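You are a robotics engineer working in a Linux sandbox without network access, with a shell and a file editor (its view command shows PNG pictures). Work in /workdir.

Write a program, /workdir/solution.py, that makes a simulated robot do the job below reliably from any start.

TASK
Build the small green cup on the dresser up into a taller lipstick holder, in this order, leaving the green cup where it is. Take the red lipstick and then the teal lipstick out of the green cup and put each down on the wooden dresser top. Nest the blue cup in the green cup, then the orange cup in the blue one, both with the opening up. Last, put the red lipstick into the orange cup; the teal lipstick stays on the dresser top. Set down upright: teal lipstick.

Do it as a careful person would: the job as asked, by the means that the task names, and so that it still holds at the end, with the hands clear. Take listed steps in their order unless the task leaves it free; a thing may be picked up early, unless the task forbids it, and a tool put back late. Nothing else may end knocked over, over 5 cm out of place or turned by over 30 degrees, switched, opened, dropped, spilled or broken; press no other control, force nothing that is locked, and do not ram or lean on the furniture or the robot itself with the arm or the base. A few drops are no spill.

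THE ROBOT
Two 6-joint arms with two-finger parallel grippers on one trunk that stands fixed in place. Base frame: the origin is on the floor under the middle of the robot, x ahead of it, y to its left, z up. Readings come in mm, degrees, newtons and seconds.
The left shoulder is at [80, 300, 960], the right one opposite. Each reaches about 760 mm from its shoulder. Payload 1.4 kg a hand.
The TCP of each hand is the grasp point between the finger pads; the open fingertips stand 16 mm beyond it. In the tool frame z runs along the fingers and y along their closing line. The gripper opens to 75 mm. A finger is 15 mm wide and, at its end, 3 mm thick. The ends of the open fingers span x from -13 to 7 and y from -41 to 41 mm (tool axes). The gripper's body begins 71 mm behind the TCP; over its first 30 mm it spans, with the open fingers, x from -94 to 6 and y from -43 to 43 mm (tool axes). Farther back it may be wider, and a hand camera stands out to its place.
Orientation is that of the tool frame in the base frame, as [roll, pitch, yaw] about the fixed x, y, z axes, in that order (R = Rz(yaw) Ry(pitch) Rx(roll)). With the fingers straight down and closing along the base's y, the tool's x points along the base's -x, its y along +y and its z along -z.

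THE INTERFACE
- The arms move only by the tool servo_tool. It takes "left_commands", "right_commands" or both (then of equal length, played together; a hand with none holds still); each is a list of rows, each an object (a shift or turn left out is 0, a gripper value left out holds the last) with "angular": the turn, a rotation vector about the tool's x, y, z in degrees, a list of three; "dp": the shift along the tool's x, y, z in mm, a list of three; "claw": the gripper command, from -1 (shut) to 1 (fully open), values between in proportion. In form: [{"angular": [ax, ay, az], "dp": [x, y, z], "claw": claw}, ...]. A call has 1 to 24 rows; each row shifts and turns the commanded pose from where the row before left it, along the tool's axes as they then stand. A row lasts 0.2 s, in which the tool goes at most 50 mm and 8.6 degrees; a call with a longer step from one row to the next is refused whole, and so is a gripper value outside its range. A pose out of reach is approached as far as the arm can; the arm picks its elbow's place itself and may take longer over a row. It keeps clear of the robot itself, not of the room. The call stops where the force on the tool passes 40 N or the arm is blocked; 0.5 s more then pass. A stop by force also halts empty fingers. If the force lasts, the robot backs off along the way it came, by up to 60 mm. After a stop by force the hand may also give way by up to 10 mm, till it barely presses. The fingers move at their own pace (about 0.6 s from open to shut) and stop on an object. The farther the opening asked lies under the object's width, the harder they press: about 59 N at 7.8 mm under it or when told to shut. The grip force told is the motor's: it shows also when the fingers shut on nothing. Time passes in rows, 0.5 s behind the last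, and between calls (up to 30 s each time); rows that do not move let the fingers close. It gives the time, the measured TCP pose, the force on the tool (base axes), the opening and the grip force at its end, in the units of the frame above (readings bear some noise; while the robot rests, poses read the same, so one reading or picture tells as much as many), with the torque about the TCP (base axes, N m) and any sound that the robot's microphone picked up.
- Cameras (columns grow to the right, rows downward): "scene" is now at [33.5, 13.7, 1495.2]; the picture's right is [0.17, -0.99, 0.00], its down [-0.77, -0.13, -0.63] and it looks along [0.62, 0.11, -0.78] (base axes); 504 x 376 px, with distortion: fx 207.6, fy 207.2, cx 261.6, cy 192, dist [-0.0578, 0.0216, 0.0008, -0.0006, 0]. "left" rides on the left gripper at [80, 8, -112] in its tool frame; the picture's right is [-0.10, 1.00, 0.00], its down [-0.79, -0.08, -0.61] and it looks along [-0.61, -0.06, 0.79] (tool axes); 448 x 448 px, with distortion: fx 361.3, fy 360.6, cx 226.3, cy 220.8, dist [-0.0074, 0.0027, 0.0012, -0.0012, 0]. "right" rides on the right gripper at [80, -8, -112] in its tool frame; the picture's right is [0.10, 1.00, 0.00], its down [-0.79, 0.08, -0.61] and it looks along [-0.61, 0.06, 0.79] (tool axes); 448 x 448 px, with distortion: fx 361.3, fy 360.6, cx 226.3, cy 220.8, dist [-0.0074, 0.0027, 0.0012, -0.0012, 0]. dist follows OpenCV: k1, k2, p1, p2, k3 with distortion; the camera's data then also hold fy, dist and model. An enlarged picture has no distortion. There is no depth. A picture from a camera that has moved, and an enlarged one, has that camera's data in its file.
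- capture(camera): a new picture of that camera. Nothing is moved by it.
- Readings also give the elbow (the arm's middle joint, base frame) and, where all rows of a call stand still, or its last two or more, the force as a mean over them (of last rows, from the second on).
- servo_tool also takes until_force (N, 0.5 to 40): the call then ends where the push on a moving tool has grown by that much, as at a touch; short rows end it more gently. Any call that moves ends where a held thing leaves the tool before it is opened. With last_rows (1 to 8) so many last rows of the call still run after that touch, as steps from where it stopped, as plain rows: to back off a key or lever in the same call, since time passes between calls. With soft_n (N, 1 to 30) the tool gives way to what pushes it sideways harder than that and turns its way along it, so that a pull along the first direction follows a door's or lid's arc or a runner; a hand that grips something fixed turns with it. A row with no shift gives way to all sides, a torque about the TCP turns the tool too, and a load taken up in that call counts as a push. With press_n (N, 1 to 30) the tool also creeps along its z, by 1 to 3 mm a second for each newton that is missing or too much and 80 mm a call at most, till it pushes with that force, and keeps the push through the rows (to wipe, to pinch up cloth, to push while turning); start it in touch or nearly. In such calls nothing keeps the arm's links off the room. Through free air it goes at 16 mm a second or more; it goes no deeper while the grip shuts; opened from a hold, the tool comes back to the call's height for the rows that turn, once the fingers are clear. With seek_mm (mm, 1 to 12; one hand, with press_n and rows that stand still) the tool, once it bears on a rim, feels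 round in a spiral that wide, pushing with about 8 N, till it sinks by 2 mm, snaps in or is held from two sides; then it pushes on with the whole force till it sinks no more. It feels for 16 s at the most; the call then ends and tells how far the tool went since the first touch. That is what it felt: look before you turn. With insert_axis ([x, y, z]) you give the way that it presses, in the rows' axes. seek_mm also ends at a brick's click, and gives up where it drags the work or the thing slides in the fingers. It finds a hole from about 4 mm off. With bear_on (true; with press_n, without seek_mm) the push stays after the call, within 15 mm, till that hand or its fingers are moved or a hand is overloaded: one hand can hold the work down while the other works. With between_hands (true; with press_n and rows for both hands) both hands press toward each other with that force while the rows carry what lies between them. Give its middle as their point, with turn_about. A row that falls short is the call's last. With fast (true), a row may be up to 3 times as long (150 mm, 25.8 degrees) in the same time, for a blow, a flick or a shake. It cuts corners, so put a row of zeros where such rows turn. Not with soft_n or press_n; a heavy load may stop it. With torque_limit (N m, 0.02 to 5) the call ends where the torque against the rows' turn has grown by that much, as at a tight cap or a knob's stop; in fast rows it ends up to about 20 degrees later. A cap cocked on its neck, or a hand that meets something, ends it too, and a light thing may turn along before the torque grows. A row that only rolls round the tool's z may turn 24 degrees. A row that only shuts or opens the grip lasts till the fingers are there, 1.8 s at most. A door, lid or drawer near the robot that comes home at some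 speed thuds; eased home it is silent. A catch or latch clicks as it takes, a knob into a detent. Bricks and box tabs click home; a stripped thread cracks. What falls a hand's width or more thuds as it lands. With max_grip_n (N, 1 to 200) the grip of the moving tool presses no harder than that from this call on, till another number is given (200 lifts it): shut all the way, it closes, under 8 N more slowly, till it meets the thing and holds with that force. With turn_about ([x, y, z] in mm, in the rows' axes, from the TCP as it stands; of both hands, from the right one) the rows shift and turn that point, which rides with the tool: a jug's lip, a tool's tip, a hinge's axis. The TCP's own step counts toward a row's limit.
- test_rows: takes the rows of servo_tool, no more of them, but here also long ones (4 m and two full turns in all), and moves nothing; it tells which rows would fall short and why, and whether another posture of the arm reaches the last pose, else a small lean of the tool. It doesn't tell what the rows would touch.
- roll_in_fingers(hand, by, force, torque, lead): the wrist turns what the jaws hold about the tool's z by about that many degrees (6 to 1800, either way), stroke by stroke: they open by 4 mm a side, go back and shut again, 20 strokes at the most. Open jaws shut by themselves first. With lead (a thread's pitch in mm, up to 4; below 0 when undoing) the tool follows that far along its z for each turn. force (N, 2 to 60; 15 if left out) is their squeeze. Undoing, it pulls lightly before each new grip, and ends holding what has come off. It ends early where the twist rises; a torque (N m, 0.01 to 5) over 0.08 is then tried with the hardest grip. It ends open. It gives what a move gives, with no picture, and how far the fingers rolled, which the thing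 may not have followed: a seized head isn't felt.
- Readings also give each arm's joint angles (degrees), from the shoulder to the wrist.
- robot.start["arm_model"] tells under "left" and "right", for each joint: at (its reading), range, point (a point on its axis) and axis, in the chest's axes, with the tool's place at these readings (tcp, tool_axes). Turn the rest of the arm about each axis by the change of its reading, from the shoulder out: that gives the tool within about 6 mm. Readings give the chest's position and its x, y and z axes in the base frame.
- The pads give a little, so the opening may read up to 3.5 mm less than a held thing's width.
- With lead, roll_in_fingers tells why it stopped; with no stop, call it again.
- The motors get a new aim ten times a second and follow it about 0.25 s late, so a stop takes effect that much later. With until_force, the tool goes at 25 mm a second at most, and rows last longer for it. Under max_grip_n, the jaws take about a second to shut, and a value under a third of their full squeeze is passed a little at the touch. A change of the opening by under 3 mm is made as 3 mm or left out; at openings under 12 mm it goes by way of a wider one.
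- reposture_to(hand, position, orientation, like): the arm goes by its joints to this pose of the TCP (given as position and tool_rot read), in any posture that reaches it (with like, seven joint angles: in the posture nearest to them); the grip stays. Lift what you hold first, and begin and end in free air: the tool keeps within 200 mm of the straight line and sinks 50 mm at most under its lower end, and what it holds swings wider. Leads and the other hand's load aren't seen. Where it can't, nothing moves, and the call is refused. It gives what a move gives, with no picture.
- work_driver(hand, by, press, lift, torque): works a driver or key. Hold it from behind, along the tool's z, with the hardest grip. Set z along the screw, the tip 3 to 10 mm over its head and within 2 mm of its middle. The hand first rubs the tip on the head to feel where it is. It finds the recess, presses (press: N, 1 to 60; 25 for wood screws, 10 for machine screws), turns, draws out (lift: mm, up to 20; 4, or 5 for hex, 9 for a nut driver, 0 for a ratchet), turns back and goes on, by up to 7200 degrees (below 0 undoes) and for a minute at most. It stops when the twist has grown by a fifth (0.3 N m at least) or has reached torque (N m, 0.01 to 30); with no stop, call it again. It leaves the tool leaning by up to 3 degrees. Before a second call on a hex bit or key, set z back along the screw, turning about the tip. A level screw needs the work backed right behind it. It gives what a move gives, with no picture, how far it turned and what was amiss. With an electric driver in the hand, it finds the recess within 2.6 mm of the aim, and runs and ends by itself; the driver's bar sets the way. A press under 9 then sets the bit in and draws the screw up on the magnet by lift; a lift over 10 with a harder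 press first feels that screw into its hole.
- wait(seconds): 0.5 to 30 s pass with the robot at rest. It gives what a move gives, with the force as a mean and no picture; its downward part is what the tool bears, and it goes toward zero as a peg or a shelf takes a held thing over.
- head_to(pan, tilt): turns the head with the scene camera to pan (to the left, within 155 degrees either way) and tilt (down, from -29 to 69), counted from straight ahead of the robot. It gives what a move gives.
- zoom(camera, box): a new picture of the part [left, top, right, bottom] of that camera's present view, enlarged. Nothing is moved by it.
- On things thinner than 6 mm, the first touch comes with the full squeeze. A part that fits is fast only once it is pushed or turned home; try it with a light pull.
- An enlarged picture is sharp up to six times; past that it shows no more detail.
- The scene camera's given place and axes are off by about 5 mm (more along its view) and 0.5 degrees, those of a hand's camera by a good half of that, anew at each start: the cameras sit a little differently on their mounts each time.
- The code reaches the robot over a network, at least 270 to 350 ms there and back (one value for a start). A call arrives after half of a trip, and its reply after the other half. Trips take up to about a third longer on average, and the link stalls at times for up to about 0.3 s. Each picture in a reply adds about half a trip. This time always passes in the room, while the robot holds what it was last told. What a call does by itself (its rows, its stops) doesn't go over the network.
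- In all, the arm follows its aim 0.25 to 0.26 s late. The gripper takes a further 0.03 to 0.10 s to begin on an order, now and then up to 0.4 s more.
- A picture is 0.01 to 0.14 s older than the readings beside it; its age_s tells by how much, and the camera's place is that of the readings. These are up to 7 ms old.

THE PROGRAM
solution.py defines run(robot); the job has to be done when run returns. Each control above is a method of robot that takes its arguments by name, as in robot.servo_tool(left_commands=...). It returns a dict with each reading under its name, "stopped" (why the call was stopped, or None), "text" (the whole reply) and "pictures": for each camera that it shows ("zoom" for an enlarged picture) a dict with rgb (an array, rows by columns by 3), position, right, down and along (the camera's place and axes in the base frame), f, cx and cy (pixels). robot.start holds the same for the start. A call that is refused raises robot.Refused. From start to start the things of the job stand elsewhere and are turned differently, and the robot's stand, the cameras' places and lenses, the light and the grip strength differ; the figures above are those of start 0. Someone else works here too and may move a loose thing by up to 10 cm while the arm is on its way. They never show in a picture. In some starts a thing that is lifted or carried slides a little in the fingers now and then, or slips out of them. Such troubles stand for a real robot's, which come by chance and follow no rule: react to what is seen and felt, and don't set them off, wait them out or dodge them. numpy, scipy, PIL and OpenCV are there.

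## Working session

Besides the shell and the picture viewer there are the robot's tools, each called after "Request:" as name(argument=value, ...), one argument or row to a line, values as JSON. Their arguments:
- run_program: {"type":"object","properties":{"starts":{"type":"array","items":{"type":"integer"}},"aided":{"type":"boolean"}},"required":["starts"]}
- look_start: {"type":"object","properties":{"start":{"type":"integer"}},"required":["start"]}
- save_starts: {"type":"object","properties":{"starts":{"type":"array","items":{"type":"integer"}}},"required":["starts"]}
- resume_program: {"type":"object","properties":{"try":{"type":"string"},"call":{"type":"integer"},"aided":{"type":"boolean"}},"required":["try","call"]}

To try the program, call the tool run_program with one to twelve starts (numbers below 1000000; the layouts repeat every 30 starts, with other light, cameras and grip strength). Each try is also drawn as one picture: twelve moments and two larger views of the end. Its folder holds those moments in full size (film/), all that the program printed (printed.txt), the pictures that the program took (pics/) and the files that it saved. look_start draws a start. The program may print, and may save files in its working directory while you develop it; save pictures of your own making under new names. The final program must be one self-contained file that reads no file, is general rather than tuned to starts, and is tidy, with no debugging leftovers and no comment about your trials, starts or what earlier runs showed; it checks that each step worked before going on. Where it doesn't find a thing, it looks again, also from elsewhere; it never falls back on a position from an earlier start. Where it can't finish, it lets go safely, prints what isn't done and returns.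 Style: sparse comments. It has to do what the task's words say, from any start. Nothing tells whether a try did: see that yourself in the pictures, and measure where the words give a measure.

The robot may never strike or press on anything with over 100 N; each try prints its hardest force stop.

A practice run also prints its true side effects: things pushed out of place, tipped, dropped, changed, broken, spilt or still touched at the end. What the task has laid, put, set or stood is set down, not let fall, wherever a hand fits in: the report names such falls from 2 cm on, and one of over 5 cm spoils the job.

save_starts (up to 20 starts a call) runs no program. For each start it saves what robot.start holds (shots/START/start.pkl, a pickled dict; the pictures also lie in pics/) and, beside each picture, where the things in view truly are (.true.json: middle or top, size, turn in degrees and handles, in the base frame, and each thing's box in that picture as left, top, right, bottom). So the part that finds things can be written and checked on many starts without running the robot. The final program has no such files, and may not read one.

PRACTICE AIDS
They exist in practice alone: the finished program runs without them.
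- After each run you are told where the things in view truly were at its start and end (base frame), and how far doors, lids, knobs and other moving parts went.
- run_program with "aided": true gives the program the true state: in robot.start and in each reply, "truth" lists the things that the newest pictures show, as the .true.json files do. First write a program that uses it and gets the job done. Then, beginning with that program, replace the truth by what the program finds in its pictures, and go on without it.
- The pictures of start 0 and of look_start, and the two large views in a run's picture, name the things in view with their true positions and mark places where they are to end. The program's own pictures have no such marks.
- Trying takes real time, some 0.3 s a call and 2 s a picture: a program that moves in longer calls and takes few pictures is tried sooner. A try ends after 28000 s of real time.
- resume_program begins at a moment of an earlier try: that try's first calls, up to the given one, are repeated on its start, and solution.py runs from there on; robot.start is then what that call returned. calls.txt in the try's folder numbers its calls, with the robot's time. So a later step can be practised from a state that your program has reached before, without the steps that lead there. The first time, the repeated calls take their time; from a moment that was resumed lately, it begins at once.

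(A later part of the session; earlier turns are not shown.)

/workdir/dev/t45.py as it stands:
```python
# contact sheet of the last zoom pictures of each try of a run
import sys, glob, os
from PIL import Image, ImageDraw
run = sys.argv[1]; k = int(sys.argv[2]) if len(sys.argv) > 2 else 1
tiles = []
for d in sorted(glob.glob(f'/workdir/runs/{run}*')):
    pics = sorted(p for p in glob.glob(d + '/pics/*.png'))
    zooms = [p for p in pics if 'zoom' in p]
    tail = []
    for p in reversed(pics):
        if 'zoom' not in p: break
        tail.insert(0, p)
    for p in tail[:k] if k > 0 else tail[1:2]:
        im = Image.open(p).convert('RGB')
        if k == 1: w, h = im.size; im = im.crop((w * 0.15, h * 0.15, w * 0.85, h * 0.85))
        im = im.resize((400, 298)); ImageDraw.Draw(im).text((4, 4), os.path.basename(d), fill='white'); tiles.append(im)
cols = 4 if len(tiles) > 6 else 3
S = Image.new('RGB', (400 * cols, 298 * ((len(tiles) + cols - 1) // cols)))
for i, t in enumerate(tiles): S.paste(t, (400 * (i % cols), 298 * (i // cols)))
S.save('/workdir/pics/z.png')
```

View /workdir/pics/z.png

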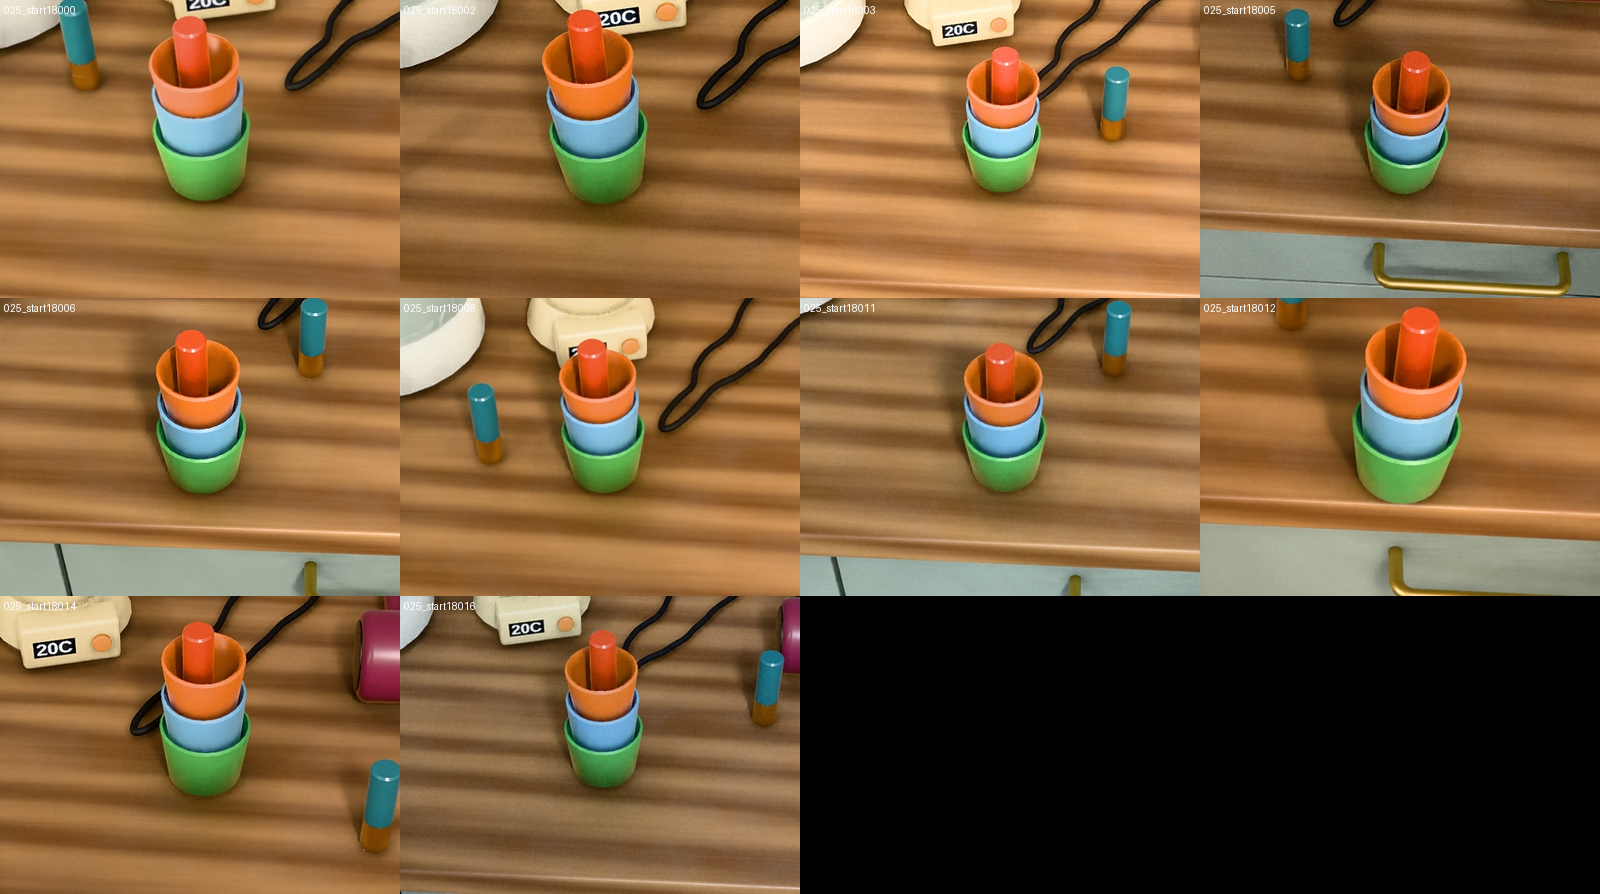

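Request:
run_program(
  starts=[18020,18021,18022,18023,18024,18025,18026,18027,18028,18029],
)

```text
start 18020: the program ran to its end; ended at 285 s after 162 calls; force stops 0; side effects: none; picture: runs/026_start18020/film.png
truly, at the start (base frame, mm): dressing counter top [580.0, -100.0, 840.0], turned -90.0 degrees; dosing cup middle [523.0, 240.0, 870.0], turned -127.0 degrees; stacking cup middle [573.0, 47.0, 865.0], turned 112.0 degrees; stacking cup middle [649.0, -84.0, 865.0], turned 3.0 degrees; hairbrush middle [560.0, -348.0, 854.0], turned -10.0 degrees; face cloth middle [580.0, 371.0, 846.0], its own corners [[496.0, 427.0, 843.0], [496.0, 423.0, 849.0], [673.0, 399.0, 849.0], [673.0, 403.0, 843.0]], 53% lying open; lid middle [562.0, 43.0, 897.0], turned 112.0 degrees; lid middle [584.0, 51.0, 897.0], turned 112.0 degrees; face cloth middle [580.0, 581.0, 846.0], its own corners [[484.0, 613.0, 843.0], [485.0, 610.0, 849.0], [662.0, 633.0, 849.0], [661.0, 636.0, 843.0]], 53% lying open; dresser left top drawer middle [674.0, 467.0, 723.0], slid to 0.0 (shut 0.0, open 335.0); hair dryer middle [807.0, -238.0, 876.0], turned -90.0 degrees; dresser middle top drawer middle [674.0, -100.0, 723.0], slid to 0.0 (shut 0.0, open 335.0); bottle steriliser middle [797.0, 291.0, 945.0], turned -102.0 degrees; hot towel cabinet door middle [689.0, 578.0, 981.0], turned to 0.0 degrees (shut 0.0, open 110.0); bottle steriliser lid middle [798.0, 290.0, 1058.0], turned to -0.0 degrees (shut 0.0, open 100.0); clip-in hair piece middle [572.0, -703.0, 841.0], its own corners [[537.0, -590.0, 841.0], [530.0, -811.0, 841.0], [600.0, -816.0, 842.0], [607.0, -595.0, 841.0]], 100% lying open
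truly, at the end (base frame, mm): dressing counter top [580.0, -100.0, 840.0], turned -90.0 degrees; lipstick middle [701.0, 149.0, 874.0], turned 128.0 degrees; dosing cup middle [578.0, 47.0, 893.0], turned -142.0 degrees; stacking cup middle [579.0, 47.0, 865.0], turned 115.0 degrees; stacking cup middle [576.0, 48.0, 931.0], turned 18.0 degrees; hairbrush middle [560.0, -348.0, 854.0], turned -10.0 degrees; face cloth middle [580.0, 371.0, 846.0], its own corners [[496.0, 427.0, 843.0], [496.0, 423.0, 849.0], [673.0, 399.0, 849.0], [673.0, 403.0, 843.0]], 53% lying open; face cloth middle [580.0, 581.0, 846.0], its own corners [[484.0, 613.0, 843.0], [485.0, 610.0, 849.0], [662.0, 633.0, 849.0], [661.0, 636.0, 843.0]], 53% lying open; lid middle [574.0, 48.0, 963.0], turned 91.0 degrees; steriliser button middle [695.0, 284.0, 866.0], slid to -0.0 (shut 0.0, open 3.0)
truly, parts that move: dresser left top drawer slides from 0 (shut) to 335 (open) mm: 0 at the start, 0 to 0 on the way, 0 at the end; dresser middle top drawer slides from 0 (shut) to 335 (open) mm: 0 at the start, 0 to 0 on the way, 0 at the end; hot towel cabinet door turns from 0 (shut) to 110 (open) degrees: 0 at the start, 0 to 0 on the way, 0 at the end; bottle steriliser lid turns from 0 (shut) to 100 (open) degrees: -0 at the start, -0 to -0 on the way, -0 at the end; steriliser button slides from 0 (shut) to 3 (open) mm: -0 at the start, -0 to -0 on the way, -0 at the end; hot towel cabinet switch turns from 0 (shut) to 18 (open) degrees: -0 at the start, -0 to -0 on the way, -0 at the end; bottle warmer button slides from 0 (shut) to 3 (open) mm: -0 at the start, -0 to -0 on the way, -0 at the end; dresser middle second drawer slides from 0 (shut) to 335 (open) mm: 0 at the start, 0 to 0 on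 the way, 0 at the end
Looking again: something may have been moved.

start 18021: the program ran to its end; ended at 286 s after 156 calls; force stops 0; side effects: none; picture: runs/026_start18021/film.png
truly, at the start (base frame, mm): dressing counter top [580.0, -50.0, 840.0], turned -90.0 degrees; dosing cup middle [544.0, 261.0, 870.0], turned -49.0 degrees; stacking cup middle [557.0, 150.0, 865.0], turned 90.0 degrees; stacking cup middle [568.0, -117.0, 865.0], turned 118.0 degrees; hairbrush middle [560.0, -298.0, 854.0], turned -10.0 degrees; lid middle [545.0, 150.0, 897.0], turned 90.0 degrees; face cloth middle [580.0, 421.0, 846.0], its own corners [[496.0, 477.0, 843.0], [496.0, 473.0, 849.0], [673.0, 449.0, 849.0], [673.0, 453.0, 843.0]], 53% lying open; lid middle [569.0, 150.0, 897.0], turned 90.0 degrees; dresser left top drawer middle [674.0, 517.0, 723.0], slid to 0.0 (shut 0.0, open 335.0); hair dryer middle [807.0, -188.0, 876.0], turned -90.0 degrees; clip-in hair piece middle [572.0, -653.0, 841.0], its own corners [[537.0, -540.0, 841.0], [530.0, -761.0, 841.0], [600.0, -766.0, 842.0], [607.0, -545.0, 841.0]], 100% lying open; bottle steriliser middle [797.0, 341.0, 945.0], turned -102.0 degrees; dresser middle top drawer middle [674.0, -50.0, 723.0], slid to 0.0 (shut 0.0, open 335.0); straightener arm middle [787.0, -500.0, 889.0], turned to -0.0 degrees (shut 0.0, open 8.0); heat-proof mat middle [785.0, -500.0, 842.0], turned -90.0 degrees; bottle steriliser lid middle [798.0, 340.0, 1058.0], turned to -0.0 degrees (shut 0.0, open 100.0)
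truly, at the end (base frame, mm): lipstick middle [552.0, 152.0, 947.0], turned 91.0 degrees; dressing counter top [580.0, -50.0, 840.0], turned -90.0 degrees; lipstick middle [628.0, 82.0, 874.0], turned 81.0 degrees; dosing cup middle [555.0, 152.0, 894.0], turned -57.0 degrees; stacking cup middle [556.0, 152.0, 865.0], turned 88.0 degrees; stacking cup middle [555.0, 152.0, 932.0], turned 141.0 degrees; hairbrush middle [560.0, -298.0, 854.0], turned -10.0 degrees; face cloth middle [580.0, 421.0, 846.0], its own corners [[496.0, 477.0, 843.0], [496.0, 473.0, 849.0], [673.0, 449.0, 849.0], [673.0, 453.0, 843.0]], 53% lying open; lid middle [552.0, 152.0, 964.0], turned 91.0 degrees; face cloth middle [580.0, 631.0, 846.0], its own corners [[484.0, 663.0, 843.0], [485.0, 660.0, 849.0], [662.0, 683.0, 849.0], [661.0, 686.0, 843.0]], 53% lying open; clip-in hair piece middle [572.0, -653.0, 841.0], its own corners [[537.0, -540.0, 841.0], [530.0, -761.0, 841.0], [600.0, -766.0, 842.0], [607.0, -545.0, 841.0]], 100% lying open; lid middle [628.0, 82.0, 891.0], turned 81.0 degrees; hot towel cabinet switch middle [696.0, 520.0, 867.0], turned to -0.0 degrees (shut 0.0, open 18.0)
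truly, parts that move: dresser left top drawer slides from 0 (shut) to 335 (open) mm: 0 at the start, 0 to 0 on the way, 0 at the end; dresser middle top drawer slides from 0 (shut) to 335 (open) mm: 0 at the start, 0 to 0 on the way, 0 at the end; straightener arm turns from 0 (shut) to 8 (open) degrees: -0 at the start, -0 to -0 on the way, -0 at the end; bottle steriliser lid turns from 0 (shut) to 100 (open) degrees: -0 at the start, -0 to -0 on the way, -0 at the end; hot towel cabinet switch turns from 0 (shut) to 18 (open) degrees: -0 at the start, -0 to -0 on the way, -0 at the end; steriliser button slides from 0 (shut) to 3 (open) mm: -0 at the start, -0 to -0 on the way, -0 at the end; bottle warmer button slides from 0 (shut) to 3 (open) mm: -0 at the start, -0 to -0 on the way, -0 at the end; dresser middle second drawer slides from 0 (shut) to 335 (open) mm: 0 at the start, 0 to 0 on the way, 0 at the end

start 18022: the program ran to its end; ended at 312 s after 168 calls; force stops 0; side effects: none; picture: runs/026_start18022/film.png
truly, at the start (base frame, mm): dressing counter top [580.0, -150.0, 840.0], turned -90.0 degrees; dosing cup middle [572.0, 193.0, 870.0], turned 151.0 degrees; stacking cup middle [575.0, -27.0, 865.0], turned -12.0 degrees; stacking cup middle [516.0, -209.0, 865.0], turned -101.0 degrees; hairbrush middle [560.0, -398.0, 854.0], turned -10.0 degrees; face cloth middle [580.0, 321.0, 846.0], its own corners [[496.0, 377.0, 843.0], [496.0, 373.0, 849.0], [673.0, 349.0, 849.0], [673.0, 353.0, 843.0]], 53% lying open; face cloth middle [580.0, 531.0, 846.0], its own corners [[484.0, 563.0, 843.0], [485.0, 560.0, 849.0], [662.0, 583.0, 849.0], [661.0, 586.0, 843.0]], 53% lying open; lid middle [573.0, -38.0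, 897.0], turned -12.0 degrees; lid middle [577.0, -16.0, 897.0], turned -12.0 degrees; dresser left top drawer middle [674.0, 417.0, 723.0], slid to 0.0 (shut 0.0, open 335.0); dresser middle top drawer middle [674.0, -150.0, 723.0], slid to 0.0 (shut 0.0, open 335.0); hair dryer middle [807.0, -288.0, 876.0], turned -90.0 degrees; hot towel cabinet door middle [689.0, 528.0, 981.0], turned to 0.0 degrees (shut 0.0, open 110.0); bottle steriliser middle [797.0, 241.0, 945.0], turned -102.0 degrees; dresser left second drawer middle [672.0, 417.0, 577.0], slid to 0.0 (shut 0.0, open 335.0); dresser middle second drawer middle [672.0, -150.0, 577.0], slid to 0.0 (shut 0.0, open 335.0)
truly, at the end (base frame, mm): lipstick middle [572.0, -33.0, 945.0], turned 34.0 degrees; dressing counter top [580.0, -150.0, 840.0], turned -90.0 degrees; lipstick middle [665.0, -126.0, 874.0], turned -35.0 degrees; dosing cup middle [574.0, -31.0, 894.0], turned 123.0 degrees; stacking cup middle [574.0, -31.0, 865.0], turned -12.0 degrees; stacking cup middle [574.0, -31.0, 930.0], turned -81.0 degrees; hairbrush middle [560.0, -398.0, 854.0], turned -10.0 degrees; face cloth middle [580.0, 321.0, 846.0], its own corners [[496.0, 377.0, 843.0], [496.0, 373.0, 849.0], [673.0, 349.0, 849.0], [673.0, 353.0, 843.0]], 53% lying open; face cloth middle [580.0, 531.0, 846.0], its own corners [[484.0, 563.0, 843.0], [485.0, 560.0, 849.0], [662.0, 583.0, 849.0], [661.0, 586.0, 843.0]], 53% lying open; lid middle [571.0, -33.0, 962.0], turned 34.0 degrees; lid middle [665.0, -126.0, 891.0], turned -35.0 degrees; hot towel cabinet door middle [689.0, 528.0, 981.0], turned to 0.0 degrees (shut 0.0, open 110.0); dresser left top drawer middle [674.0, 417.0, 723.0], slid to 0.0 (shut 0.0, open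 335.0)
truly, parts that move: dresser left top drawer slides from 0 (shut) to 335 (open) mm: 0 at the start, 0 to 0 on the way, 0 at the end; dresser middle top drawer slides from 0 (shut) to 335 (open) mm: 0 at the start, 0 to 0 on the way, 0 at the end; hot towel cabinet door turns from 0 (shut) to 110 (open) degrees: 0 at the start, 0 to 0 on the way, 0 at the end; dresser left second drawer slides from 0 (shut) to 335 (open) mm: 0 at the start, 0 to 0 on the way, 0 at the end; dresser middle second drawer slides from 0 (shut) to 335 (open) mm: 0 at the start, 0 to 0 on the way, 0 at the end; hot towel cabinet switch turns from 0 (shut) to 18 (open) degrees: -0 at the start, -0 to -0 on the way, -0 at the end; steriliser button slides from 0 (shut) to 3 (open) mm: -0 at the start, -0 to -0 on the way, -0 at the end; bottle steriliser lid turns from 0 (shut) to 100 (open) degrees: -0 at the start, -0 to -0 on the way, -0 at the end
Looking again: the left arm was stopped (stopped in row 7 (left hand): the held thing left the tool; the commanded pose is now the measured one).

start 18023: the program ran to its end; ended at 350 s after 203 calls; force stops 0; side effects: none; picture: runs/026_start18023/film.png
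truly, at the start (base frame, mm): dressing counter top [630.0, -100.0, 840.0], turned -90.0 degrees; dosing cup middle [579.0, 251.0, 870.0], turned 23.0 degrees; stacking cup middle [683.0, 59.0, 865.0], turned -13.0 degrees; stacking cup middle [583.0, -78.0, 865.0], turned 72.0 degrees; hairbrush middle [610.0, -348.0, 854.0], turned -10.0 degrees; face cloth middle [630.0, 371.0, 846.0], its own corners [[546.0, 427.0, 843.0], [546.0, 423.0, 849.0], [723.0, 399.0, 849.0], [723.0, 403.0, 843.0]], 53% lying open; face cloth middle [630.0, 581.0, 846.0], its own corners [[534.0, 613.0, 843.0], [535.0, 610.0, 849.0], [712.0, 633.0, 849.0], [711.0, 636.0, 843.0]], 53% lying open; lid middle [686.0, 70.0, 897.0], turned -13.0 degrees; lid middle [680.0, 48.0, 897.0], turned -13.0 degrees; dresser left top drawer middle [724.0, 467.0, 723.0], slid to 0.0 (shut 0.0, open 335.0); dresser middle top drawer middle [724.0, -100.0, 723.0], slid to 0.0 (shut 0.0, open 335.0); hair dryer middle [857.0, -238.0, 876.0], turned -90.0 degrees; bottle steriliser middle [847.0, 291.0, 945.0], turned -102.0 degrees
truly, at the end (base frame, mm): dressing counter top [630.0, -100.0, 840.0], turned -90.0 degrees; lipstick middle [594.0, -161.0, 874.0], turned 19.0 degrees; dosing cup middle [678.0, 56.0, 895.0], turned 9.0 degrees; stacking cup middle [679.0, 56.0, 865.0], turned -11.0 degrees; stacking cup middle [677.0, 56.0, 925.0], turned 83.0 degrees; hairbrush middle [610.0, -348.0, 854.0], turned -10.0 degrees; face cloth middle [630.0, 371.0, 846.0], its own corners [[546.0, 427.0, 843.0], [546.0, 423.0, 849.0], [723.0, 399.0, 849.0], [723.0, 403.0, 843.0]], 53% lying open; lid middle [594.0, -161.0, 891.0], turned 19.0 degrees; face cloth middle [630.0, 581.0, 846.0], its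 own corners [[534.0, 613.0, 843.0], [535.0, 610.0, 849.0], [712.0, 633.0, 849.0], [711.0, 636.0, 843.0]], 53% lying open
truly, parts that move: dresser left top drawer slides from 0 (shut) to 335 (open) mm: 0 at the start, 0 to 0 on the way, 0 at the end; dresser middle top drawer slides from 0 (shut) to 335 (open) mm: 0 at the start, 0 to 0 on the way, 0 at the end; bottle steriliser lid turns from 0 (shut) to 100 (open) degrees: -0 at the start, -0 to -0 on the way, -0 at the end; bottle warmer button slides from 0 (shut) to 3 (open) mm: -0 at the start, -0 to -0 on the way, -0 at the end; hot towel cabinet switch turns from 0 (shut) to 18 (open) degrees: -0 at the start, -0 to -0 on the way, -0 at the end; steriliser button slides from 0 (shut) to 3 (open) mm: -0 at the start, -0 to -0 on the way, -0 at the end; hair dryer switch turns from 0 (shut) to 18 (open) degrees: -0 at the start, -0 to -0 on the way, -0 at the end; dresser middle second drawer slides from 0 (shut) to 335 (open) mm: 0 at the start, 0 to 0 on the way, 0 at the end
Looking again: the left arm was stopped (stopped in row 8 (left hand): the held thing left the tool; the commanded pose is now the measured one).
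Looking again: the teal one is not seen in the hand.

start 18024: the program ran to its end; ended at 275 s after 140 calls; force stops 0; side effects: none; picture: runs/026_start18024/film.png
truly, at the start (base frame, mm): dressing counter top [630.0, -150.0, 840.0], turned -90.0 degrees; dosing cup middle [603.0, 136.0, 870.0], turned -156.0 degrees; stacking cup middle [657.0, -19.0, 865.0], turned -119.0 degrees; stacking cup middle [646.0, -122.0, 865.0], turned 67.0 degrees; hairbrush middle [610.0, -398.0, 854.0], turned -10.0 degrees; face cloth middle [630.0, 321.0, 846.0], its own corners [[546.0, 377.0, 843.0], [546.0, 373.0, 849.0], [723.0, 349.0, 849.0], [723.0, 353.0, 843.0]], 53% lying open; face cloth middle [630.0, 531.0, 846.0], its own corners [[534.0, 563.0, 843.0], [535.0, 560.0, 849.0], [712.0, 583.0, 849.0], [711.0, 586.0, 843.0]], 53% lying open; lid middle [647.0, -13.0, 897.0], turned -119.0 degrees; dresser left top drawer middle [724.0, 417.0, 723.0], slid to 0.0 (shut 0.0, open 335.0); lid middle [667.0, -25.0, 897.0], turned -119.0 degrees; dresser middle top drawer middle [724.0, -150.0, 723.0], slid to 0.0 (shut 0.0, open 335.0); hair dryer middle [857.0, -288.0, 876.0], turned -90.0 degrees; hot towel cabinet door middle [739.0, 528.0, 981.0], turned to 0.0 degrees (shut 0.0, open 110.0)
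truly, at the end (base frame, mm): dressing counter top [630.0, -150.0, 840.0], turned -90.0 degrees; lipstick middle [715.0, -168.0, 874.0], turned -135.0 degrees; dosing cup middle [653.0, -20.0, 895.0], turned -170.0 degrees; stacking cup middle [653.0, -20.0, 865.0], turned -118.0 degrees; stacking cup middle [652.0, -20.0, 925.0], turned 82.0 degrees; hairbrush middle [610.0, -398.0, 854.0], turned -10.0 degrees; face cloth middle [630.0, 321.0, 846.0], its own corners [[546.0, 377.0, 843.0], [546.0, 373.0, 849.0], [723.0, 349.0, 849.0], [723.0, 353.0, 843.0]], 53% lying open; face cloth middle [630.0, 531.0, 846.0], its own corners [[534.0, 563.0, 843.0], [535.0, 560.0, 849.0], [712.0, 583.0, 849.0], [711.0, 586.0, 843.0]], 53% lying open; lid middle [715.0, -168.0, 891.0], turned -135.0 degrees
truly, parts that move: dresser left top drawer slides from 0 (shut) to 335 (open) mm: 0 at the start, 0 to 0 on the way, 0 at the end; dresser middle top drawer slides from 0 (shut) to 335 (open) mm: 0 at the start, 0 to 0 on the way, 0 at the end; hot towel cabinet door turns from 0 (shut) to 110 (open) degrees: 0 at the start, 0 to 0 on the way, 0 at the end; bottle warmer button slides from 0 (shut) to 3 (open) mm: -0 at the start, -0 to -0 on the way, -0 at the end; steriliser button slides from 0 (shut) to 3 (open) mm: -0 at the start, -0 to -0 on the way, -0 at the end; bottle steriliser lid turns from 0 (shut) to 100 (open) degrees: -0 at the start, -0 to -0 on the way, -0 at the end; hair dryer switch turns from 0 (shut) to 18 (open) degrees: -0 at the start, -0 to -0 on the way, -0 at the end; dresser middle second drawer slides from 0 (shut) to 335 (open) mm: 0 at the start, 0 to 0 on the way, 0 at the end

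start 18025: the program ran to its end; ended at 285 s after 156 calls; force stops 0; side effects: none; picture: runs/026_start18025/film.png
truly, at the start (base frame, mm): dressing counter top [530.0, -100.0, 840.0], turned -90.0 degrees; dosing cup middle [548.0, 197.0, 870.0], turned -33.0 degrees; stacking cup middle [501.0, 102.0, 865.0], turned -3.0 degrees; stacking cup middle [494.0, -155.0, 865.0], turned 93.0 degrees; hairbrush middle [510.0, -348.0, 854.0], turned -10.0 degrees; face cloth middle [530.0, 371.0, 846.0], its own corners [[446.0, 427.0, 843.0], [446.0, 423.0, 849.0], [623.0, 399.0, 849.0], [623.0, 403.0, 843.0]], 53% lying open; lid middle [502.0, 114.0, 897.0], turned -3.0 degrees; lid middle [500.0, 90.0, 897.0], turned -3.0 degrees; face cloth middle [530.0, 581.0, 846.0], its own corners [[434.0, 613.0, 843.0], [435.0, 610.0, 849.0], [612.0, 633.0, 849.0], [611.0, 636.0, 843.0]], 53% lying open; dresser left top drawer middle [624.0, 467.0, 723.0], slid to 0.0 (shut 0.0, open 335.0); hair dryer middle [757.0, -238.0, 876.0], turned -90.0 degrees; dresser middle top drawer middle [624.0, -100.0, 723.0], slid to 0.0 (shut 0.0, open 335.0); bottle steriliser middle [747.0, 291.0, 945.0], turned -102.0 degrees; hot towel cabinet door middle [639.0, 578.0, 981.0], turned to 0.0 degrees (shut 0.0, open 110.0); hair dryer switch middle [764.0, -190.0, 877.0], turned to -0.0 degrees (shut 0.0, open 18.0); bottle steriliser lid middle [748.0, 290.0, 1058.0], turned to -0.0 degrees (shut 0.0, open 100.0)
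truly, at the end (base frame, mm): lipstick middle [497.0, 100.0, 945.0], turned 56.0 degrees; dressing counter top [530.0, -100.0, 840.0], turned -90.0 degrees; lipstick middle [638.0, -61.0, 874.0], turned -26.0 degrees; dosing cup middle [500.0, 101.0, 894.0], turned -52.0 degrees; stacking cup middle [500.0, 101.0, 865.0], turned -4.0 degrees; stacking cup middle [499.0, 101.0, 930.0], turned 118.0 degrees; hairbrush middle [510.0, -348.0, 854.0], turned -10.0 degrees; face cloth middle [530.0, 371.0, 846.0], its own corners [[446.0, 427.0, 843.0], [446.0, 423.0, 849.0], [623.0, 399.0, 849.0], [623.0, 403.0, 843.0]], 53% lying open; lid middle [497.0, 100.0, 962.0], turned 56.0 degrees; face cloth middle [530.0, 581.0, 846.0], its own corners [[434.0, 613.0, 843.0], [435.0, 610.0, 849.0], [612.0, 633.0, 849.0], [611.0, 636.0, 843.0]], 53% lying open; hot towel cabinet switch middle [646.0, 470.0, 867.0], turned to -0.0 degrees (shut 0.0, open 18.0); hot towel cabinet door middle [639.0, 578.0, 981.0], turned to 0.0 degrees (shut 0.0, open 110.0); dresser left top drawer middle [624.0, 467.0, 723.0], slid to 0.0 (shut 0.0, open 335.0); hair dryer middle [757.0, -238.0, 876.0], turned -90.0 degrees; lid middle [638.0, -61.0, 891.0], turned -26.0 degrees; clip-in hair piece middle [522.0, -703.0, 841.0], its own corners [[487.0, -590.0, 841.0], [480.0, -811.0, 841.0], [550.0, -816.0, 842.0], [557.0, -595.0, 841.0]], 100% lying open
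truly, parts that move: dresser left top drawer slides from 0 (shut) to 335 (open) mm: 0 at the start, 0 to 0 on the way, 0 at the end; dresser middle top drawer slides from 0 (shut) to 335 (open) mm: 0 at the start, 0 to 0 on the way, 0 at the end; hot towel cabinet door turns from 0 (shut) to 110 (open) degrees: 0 at the start, 0 to 0 on the way, 0 at the end; hair dryer switch turns from 0 (shut) to 18 (open) degrees: -0 at the start, -0 to -0 on the way, -0 at the end; bottle steriliser lid turns from 0 (shut) to 100 (open) degrees: -0 at the start, -0 to -0 on the way, -0 at the end; straightener arm turns from 0 (shut) to 8 (open) degrees: -0 at the start, -0 to -0 on the way, -0 at the end; hot towel cabinet switch turns from 0 (shut) to 18 (open) degrees: -0 at the start, -0 to -0 on the way, -0 at the end; steriliser button slides from 0 (shut) to 3 (open) mm: -0 at the start, -0 to -0 on the way, -0 at the end

start 18026: the program ran to its end; ended at 310 s after 174 calls; force stops 0; side effects: none; picture: runs/026_start18026/film.png
truly, at the start (base frame, mm): dressing counter top [580.0, -100.0, 840.0], turned -90.0 degrees; dosing cup middle [552.0, 245.0, 870.0], turned 116.0 degrees; stacking cup middle [657.0, 126.0, 865.0], turned 12.0 degrees; stacking cup middle [614.0, -105.0, 865.0], turned -107.0 degrees; hairbrush middle [560.0, -348.0, 854.0], turned -10.0 degrees; face cloth middle [580.0, 371.0, 846.0], its own corners [[496.0, 427.0, 843.0], [496.0, 423.0, 849.0], [673.0, 399.0, 849.0], [673.0, 403.0, 843.0]], 53% lying open; lid middle [655.0, 137.0, 897.0], turned 12.0 degrees; lid middle [659.0, 115.0, 897.0], turned 12.0 degrees; face cloth middle [580.0, 581.0, 846.0], its own corners [[484.0, 613.0, 843.0],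 [485.0, 610.0, 849.0], [662.0, 633.0, 849.0], [661.0, 636.0, 843.0]], 53% lying open; dresser left top drawer middle [674.0, 467.0, 723.0], slid to 0.0 (shut 0.0, open 335.0); hair dryer middle [807.0, -238.0, 876.0], turned -90.0 degrees; dresser middle top drawer middle [674.0, -100.0, 723.0], slid to 0.0 (shut 0.0, open 335.0); bottle steriliser middle [797.0, 291.0, 945.0], turned -102.0 degrees; hot towel cabinet door middle [689.0, 578.0, 981.0], turned to 0.0 degrees (shut 0.0, open 110.0); bottle steriliser lid middle [798.0, 290.0, 1058.0], turned to -0.0 degrees (shut 0.0, open 100.0); dresser left second drawer middle [672.0, 467.0, 577.0], slid to 0.0 (shut 0.0, open 335.0)
truly, at the end (base frame, mm): lipstick middle [655.0, 128.0, 946.0], turned 48.0 degrees; dressing counter top [580.0, -100.0, 840.0], turned -90.0 degrees; lipstick middle [556.0, 38.0, 874.0], turned -2.0 degrees; dosing cup middle [654.0, 127.0, 894.0], turned 108.0 degrees; stacking cup middle [654.0, 127.0, 865.0], turned 11.0 degrees; stacking cup middle [654.0, 127.0, 931.0], turned -85.0 degrees; hairbrush middle [560.0, -348.0, 854.0], turned -10.0 degrees; face cloth middle [580.0, 371.0, 846.0], its own corners [[496.0, 427.0, 843.0], [496.0, 423.0, 849.0], [673.0, 399.0, 849.0], [673.0, 403.0, 843.0]], 53% lying open; face cloth middle [580.0, 581.0, 846.0], its own corners [[484.0, 613.0, 843.0], [485.0, 610.0, 849.0], [662.0, 633.0, 849.0], [661.0, 636.0, 843.0]], 53% lying open; lid middle [556.0, 38.0, 891.0], turned -2.0 degrees; steriliser button middle [695.0, 284.0, 866.0], slid to -0.0 (shut 0.0, open 3.0); lid middle [655.0, 128.0, 963.0], turned 48.0 degrees; hot towel cabinet switch middle [696.0, 470.0, 867.0], turned to -0.0 degrees (shut 0.0, open 18.0)
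truly, parts that move: dresser left top drawer slides from 0 (shut) to 335 (open) mm: 0 at the start, 0 to 0 on the way, 0 at the end; dresser middle top drawer slides from 0 (shut) to 335 (open) mm: 0 at the start, 0 to 0 on the way, 0 at the end; hot towel cabinet door turns from 0 (shut) to 110 (open) degrees: 0 at the start, 0 to 0 on the way, 0 at the end; bottle steriliser lid turns from 0 (shut) to 100 (open) degrees: -0 at the start, -0 to -0 on the way, -0 at the end; dresser left second drawer slides from 0 (shut) to 335 (open) mm: 0 at the start, 0 to 0 on the way, 0 at the end; hot towel cabinet switch turns from 0 (shut) to 18 (open) degrees: -0 at the start, -0 to -0 on the way, -0 at the end; steriliser button slides from 0 (shut) to 3 (open) mm: -0 at the start, -0 to -0 on the way, -0 at the end; bottle warmer button slides from 0 (shut) to 3 (open) mm: -0 at the start, -0 to -0 on the way, -0 at the end

start 18027: the program ran to its end; ended at 288 s after 158 calls; force stops 0; side effects: none; picture: runs/026_start18027/film.png
truly, at the start (base frame, mm): dressing counter top [580.0, -100.0, 840.0], turned -90.0 degrees; dosing cup middle [601.0, 148.0, 870.0], turned 43.0 degrees; stacking cup middle [618.0, 50.0, 865.0], turned 23.0 degrees; stacking cup middle [552.0, -88.0, 865.0], turned 90.0 degrees; hairbrush middle [560.0, -348.0, 854.0], turned -10.0 degrees; face cloth middle [580.0, 371.0, 846.0], its own corners [[496.0, 427.0, 843.0], [496.0, 423.0, 849.0], [673.0, 399.0, 849.0], [673.0, 403.0, 843.0]], 53% lying open; lid middle [613.0, 61.0, 897.0], turned 23.0 degrees; face cloth middle [580.0, 581.0, 846.0], its own corners [[484.0, 613.0, 843.0], [485.0, 610.0, 849.0], [662.0, 633.0, 849.0], [661.0, 636.0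, 843.0]], 53% lying open; hot towel cabinet switch middle [696.0, 470.0, 867.0], turned to -0.0 degrees (shut 0.0, open 18.0); lid middle [623.0, 39.0, 897.0], turned 23.0 degrees; dresser left top drawer middle [674.0, 467.0, 723.0], slid to 0.0 (shut 0.0, open 335.0); hair dryer middle [807.0, -238.0, 876.0], turned -90.0 degrees; dresser middle top drawer middle [674.0, -100.0, 723.0], slid to 0.0 (shut 0.0, open 335.0); bottle steriliser middle [797.0, 291.0, 945.0], turned -102.0 degrees; hot towel cabinet door middle [689.0, 578.0, 981.0], turned to 0.0 degrees (shut 0.0, open 110.0); bottle steriliser lid middle [798.0, 290.0, 1058.0], turned to -0.0 degrees (shut 0.0, open 100.0)
truly, at the end (base frame, mm): dressing counter top [580.0, -100.0, 840.0], turned -90.0 degrees; lipstick middle [665.0, -32.0, 874.0], turned 16.0 degrees; dosing cup middle [618.0, 52.0, 894.0], turned 38.0 degrees; stacking cup middle [619.0, 51.0, 865.0], turned 24.0 degrees; stacking cup middle [617.0, 52.0, 925.0], turned 108.0 degrees; hairbrush middle [560.0, -348.0, 854.0], turned -10.0 degrees; face cloth middle [580.0, 371.0, 846.0], its own corners [[496.0, 427.0, 843.0], [496.0, 423.0, 849.0], [673.0, 399.0, 849.0], [673.0, 403.0, 843.0]], 53% lying open; face cloth middle [580.0, 581.0, 846.0], its own corners [[484.0, 613.0, 843.0], [485.0, 610.0, 849.0], [662.0, 633.0, 849.0], [661.0, 636.0, 843.0]], 53% lying open; lid middle [615.0, 55.0, 957.0], turned 32.0 degrees
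truly, parts that move: hot towel cabinet switch turns from 0 (shut) to 18 (open) degrees: -0 at the start, -0 to -0 on the way, -0 at the end; dresser left top drawer slides from 0 (shut) to 335 (open) mm: 0 at the start, 0 to 0 on the way, 0 at the end; dresser middle top drawer slides from 0 (shut) to 335 (open) mm: 0 at the start, 0 to 0 on the way, 0 at the end; hot towel cabinet door turns from 0 (shut) to 110 (open) degrees: 0 at the start, 0 to 0 on the way, 0 at the end; bottle steriliser lid turns from 0 (shut) to 100 (open) degrees: -0 at the start, -0 to -0 on the way, -0 at the end; steriliser button slides from 0 (shut) to 3 (open) mm: -0 at the start, -0 to -0 on the way, -0 at the end; bottle warmer button slides from 0 (shut) to 3 (open) mm: -0 at the start, -0 to -0 on the way, -0 at the end; dresser middle second drawer slides from 0 (shut) to 335 (open) mm: 0 at the start, 0 to 0 on the way, 0 at the end

start 18028: the program ran to its end; ended at 309 s after 171 calls; force stops 0; side effects: none; picture: runs/026_start18028/film.png
truly, at the start (base frame, mm): dressing counter top [630.0, -150.0, 840.0], turned -90.0 degrees; dosing cup middle [561.0, 27.0, 870.0], turned 26.0 degrees; stacking cup middle [669.0, -44.0, 865.0], turned 116.0 degrees; stacking cup middle [585.0, -137.0, 865.0], turned 16.0 degrees; hairbrush middle [610.0, -398.0, 854.0], turned -10.0 degrees; face cloth middle [630.0, 321.0, 846.0], its own corners [[546.0, 377.0, 843.0], [546.0, 373.0, 849.0], [723.0, 349.0, 849.0], [723.0, 353.0, 843.0]], 53% lying open; face cloth middle [630.0, 531.0, 846.0], its own corners [[534.0, 563.0, 843.0], [535.0, 560.0, 849.0], [712.0, 583.0, 849.0], [711.0, 586.0, 843.0]], 53% lying open; lid middle [659.0, -49.0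, 897.0], turned 116.0 degrees; lid middle [679.0, -39.0, 897.0], turned 116.0 degrees; dresser left top drawer middle [724.0, 417.0, 723.0], slid to 0.0 (shut 0.0, open 335.0); dresser middle top drawer middle [724.0, -150.0, 723.0], slid to 0.0 (shut 0.0, open 335.0); hair dryer middle [857.0, -288.0, 876.0], turned -90.0 degrees; hot towel cabinet door middle [739.0, 528.0, 981.0], turned to 0.0 degrees (shut 0.0, open 110.0)
truly, at the end (base frame, mm): lipstick middle [659.0, -43.0, 941.0], turned 130.0 degrees; dressing counter top [630.0, -150.0, 840.0], turned -90.0 degrees; lipstick middle [656.0, 49.0, 874.0], turned 145.0 degrees; dosing cup middle [662.0, -44.0, 895.0], turned 26.0 degrees; stacking cup middle [663.0, -44.0, 865.0], turned 116.0 degrees; stacking cup middle [661.0, -44.0, 925.0], turned 24.0 degrees; hairbrush middle [610.0, -398.0, 854.0], turned -10.0 degrees; face cloth middle [630.0, 321.0, 846.0], its own corners [[546.0, 377.0, 843.0], [546.0, 373.0, 849.0], [723.0, 349.0, 849.0], [723.0, 353.0, 843.0]], 53% lying open; face cloth middle [630.0, 531.0, 846.0], its own corners [[534.0, 563.0, 843.0], [535.0, 560.0, 849.0], [712.0, 583.0, 849.0], [711.0, 586.0, 843.0]], 53% lying open
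truly, parts that move: dresser left top drawer slides from 0 (shut) to 335 (open) mm: 0 at the start, 0 to 0 on the way, 0 at the end; dresser middle top drawer slides from 0 (shut) to 335 (open) mm: 0 at the start, 0 to 0 on the way, 0 at the end; hot towel cabinet door turns from 0 (shut) to 110 (open) degrees: 0 at the start, 0 to 0 on the way, 0 at the end; bottle warmer button slides from 0 (shut) to 3 (open) mm: -0 at the start, -0 to -0 on the way, -0 at the end; dresser middle second drawer slides from 0 (shut) to 335 (open) mm: 0 at the start, 0 to 0 on the way, 0 at the end; steriliser button slides from 0 (shut) to 3 (open) mm: -0 at the start, -0 to -0 on the way, -0 at the end; bottle steriliser lid turns from 0 (shut) to 100 (open) degrees: -0 at the start, -0 to -0 on the way, -0 at the end; hot towel cabinet switch turns from 0 (shut) to 18 (open) degrees: -0 at the start, -0 to -0 on the way, -0 at the end

start 18029: the program ran to its end; ended at 273 s after 165 calls; force stops 0; side effects: none; picture: runs/026_start18029/film.png
truly, at the start (base frame, mm): dressing counter top [580.0, -100.0, 840.0], turned -90.0 degrees; dosing cup middle [566.0, 194.0, 870.0], turned -169.0 degrees; stacking cup middle [573.0, 45.0, 865.0], turned -33.0 degrees; stacking cup middle [620.0, -154.0, 865.0], turned 72.0 degrees; hairbrush middle [560.0, -348.0, 854.0], turned -10.0 degrees; face cloth middle [580.0, 371.0, 846.0], its own corners [[496.0, 427.0, 843.0], [496.0, 423.0, 849.0], [673.0, 399.0, 849.0], [673.0, 403.0, 843.0]], 53% lying open; lid middle [579.0, 55.0, 897.0], turned -33.0 degrees; lid middle [567.0, 35.0, 897.0], turned -33.0 degrees; face cloth middle [580.0, 581.0, 846.0], its own corners [[484.0, 613.0, 843.0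], [485.0, 610.0, 849.0], [662.0, 633.0, 849.0], [661.0, 636.0, 843.0]], 53% lying open; dresser left top drawer middle [674.0, 467.0, 723.0], slid to 0.0 (shut 0.0, open 335.0); hair dryer middle [807.0, -238.0, 876.0], turned -90.0 degrees; dresser middle top drawer middle [674.0, -100.0, 723.0], slid to 0.0 (shut 0.0, open 335.0); bottle steriliser middle [797.0, 291.0, 945.0], turned -102.0 degrees; hot towel cabinet door middle [689.0, 578.0, 981.0], turned to 0.0 degrees (shut 0.0, open 110.0); bottle steriliser lid middle [798.0, 290.0, 1058.0], turned to -0.0 degrees (shut 0.0, open 100.0)
truly, at the end (base frame, mm): lipstick middle [574.0, 47.0, 946.0], turned -41.0 degrees; dressing counter top [580.0, -100.0, 840.0], turned -90.0 degrees; lipstick middle [639.0, 143.0, 874.0], turned -18.0 degrees; dosing cup middle [574.0, 45.0, 894.0], turned -177.0 degrees; stacking cup middle [575.0, 45.0, 865.0], turned -34.0 degrees; stacking cup middle [573.0, 47.0, 931.0], turned 97.0 degrees; hairbrush middle [560.0, -348.0, 854.0], turned -10.0 degrees; face cloth middle [580.0, 371.0, 846.0], its own corners [[496.0, 427.0, 843.0], [496.0, 423.0, 849.0], [673.0, 399.0, 849.0], [673.0, 403.0, 843.0]], 53% lying open; face cloth middle [580.0, 581.0, 846.0], its own corners [[484.0, 613.0, 843.0], [485.0, 610.0, 849.0], [662.0, 633.0, 849.0], [661.0, 636.0, 843.0]], 53% lying open; lid middle [639.0, 143.0, 891.0], turned -18.0 degrees; lid middle [573.0, 47.0, 963.0], turned -41.0 degrees; steriliser button middle [695.0, 284.0, 866.0], slid to -0.0 (shut 0.0, open 3.0); hot towel cabinet switch middle [696.0, 470.0, 867.0], turned to -0.0 degrees (shut 0.0, open 18.0)
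truly, parts that move: dresser left top drawer slides from 0 (shut) to 335 (open) mm: 0 at the start, 0 to 0 on the way, 0 at the end; dresser middle top drawer slides from 0 (shut) to 335 (open) mm: 0 at the start, 0 to 0 on the way, 0 at the end; hot towel cabinet door turns from 0 (shut) to 110 (open) degrees: 0 at the start, 0 to 0 on the way, 0 at the end; bottle steriliser lid turns from 0 (shut) to 100 (open) degrees: -0 at the start, -0 to -0 on the way, -0 at the end; hot towel cabinet switch turns from 0 (shut) to 18 (open) degrees: -0 at the start, -0 to -0 on the way, -0 at the end; steriliser button slides from 0 (shut) to 3 (open) mm: -0 at the start, -0 to -0 on the way, -0 at the end; hair dryer switch turns from 0 (shut) to 18 (open) degrees: -0 at the start, -0 to -0 on the way, -0 at the end; bottle warmer button slides from 0 (shut) to 3 (open) mm: -0 at the start, -0 to -0 on the way, -0 at the end
```

```bash
cd /workdir && python3 dev/t45.py 026 0; for s in 18022 18023; do echo $s; ls runs/026_start$s/pics | grep png | tr '\n' ' '; echo; grep -n wait runs/026_start$s/calls.txt | tr '\n' ';'; echo; done
```

```text
18022
000_left.png 000_right.png 000_scene.png 006_scene.png 007_zoom.png 008_zoom.png 009_zoom.png 010_zoom.png 013_left.png 015_left.png 018_left.png 022_left.png 026_left.png 028_left.png 040_zoom.png 041_zoom.png 042_zoom.png 043_zoom.png 046_right.png 048_right.png 051_right.png 056_right.png 059_right.png 061_right.png 072_zoom.png 073_zoom.png 074_zoom.png 076_zoom.png 079_left.png 081_left.png 083_left.png 087_left.png 089_left.png 094_left.png 096_left.png 106_zoom.png 107_zoom.png 108_zoom.png 110_right.png 113_right.png 115_right.png 118_right.png 121_right.png 125_right.png 127_right.png 130_right.png 142_zoom.png 143_zoom.png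 146_left.png 148_left.png 151_left.png 155_left.png 163_zoom.png 164_zoom.png 165_zoom.png 167_left.png 170_left.png 172_left.png 175_left.png 180_left.png 182_left.png 186_left.png 189_left.png 197_zoom.png 198_zoom.png 
4:4 11.3 s wait;131:131 244.3 s wait;132:132 246.2 s wait;
18023
000_left.png 000_right.png 000_scene.png 006_scene.png 007_zoom.png 008_zoom.png 009_zoom.png 010_zoom.png 014_left.png 016_left.png 022_left.png 026_left.png 030_left.png 033_left.png 037_left.png 041_left.png 043_left.png 055_zoom.png 056_zoom.png 057_zoom.png 058_zoom.png 061_left.png 063_left.png 067_left.png 078_zoom.png 079_zoom.png 080_zoom.png 081_zoom.png 084_left.png 086_left.png 090_left.png 095_left.png 099_left.png 102_zoom.png 103_zoom.png 104_zoom.png 105_zoom.png 109_scene.png 110_zoom.png 113_scene.png 114_zoom.png 115_zoom.png 117_left.png 120_left.png 132_scene.png 133_zoom.png 134_zoom.png 135_zoom.png 136_zoom.png 138_left.png 141_left.png 143_left.png 145_left.png 148_left.png 151_left.png 155_left.png 157_left.png 160_left.png 166_zoom.png 167_zoom.png 169_zoom.png 171_left.png 173_left.png 177_left.png 180_left.png 184_left.png 188_left.png 191_left.png 194_left.png 197_left.png 205_zoom.png 206_zoom.png 207_zoom.png 210_left.png 212_left.png 214_left.png 218_left.png 220_left.png 224_left.png 227_left.png 233_zoom.png 234_zoom.png 235_zoom.png 
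4:4 10.9 s wait;58:58 100.9 s wait;59:59 102.8 s wait;81:81 148.4 s wait;88:88 155.3 s wait;92:92 159.4 s wait;109:109 187.8 s wait;
```

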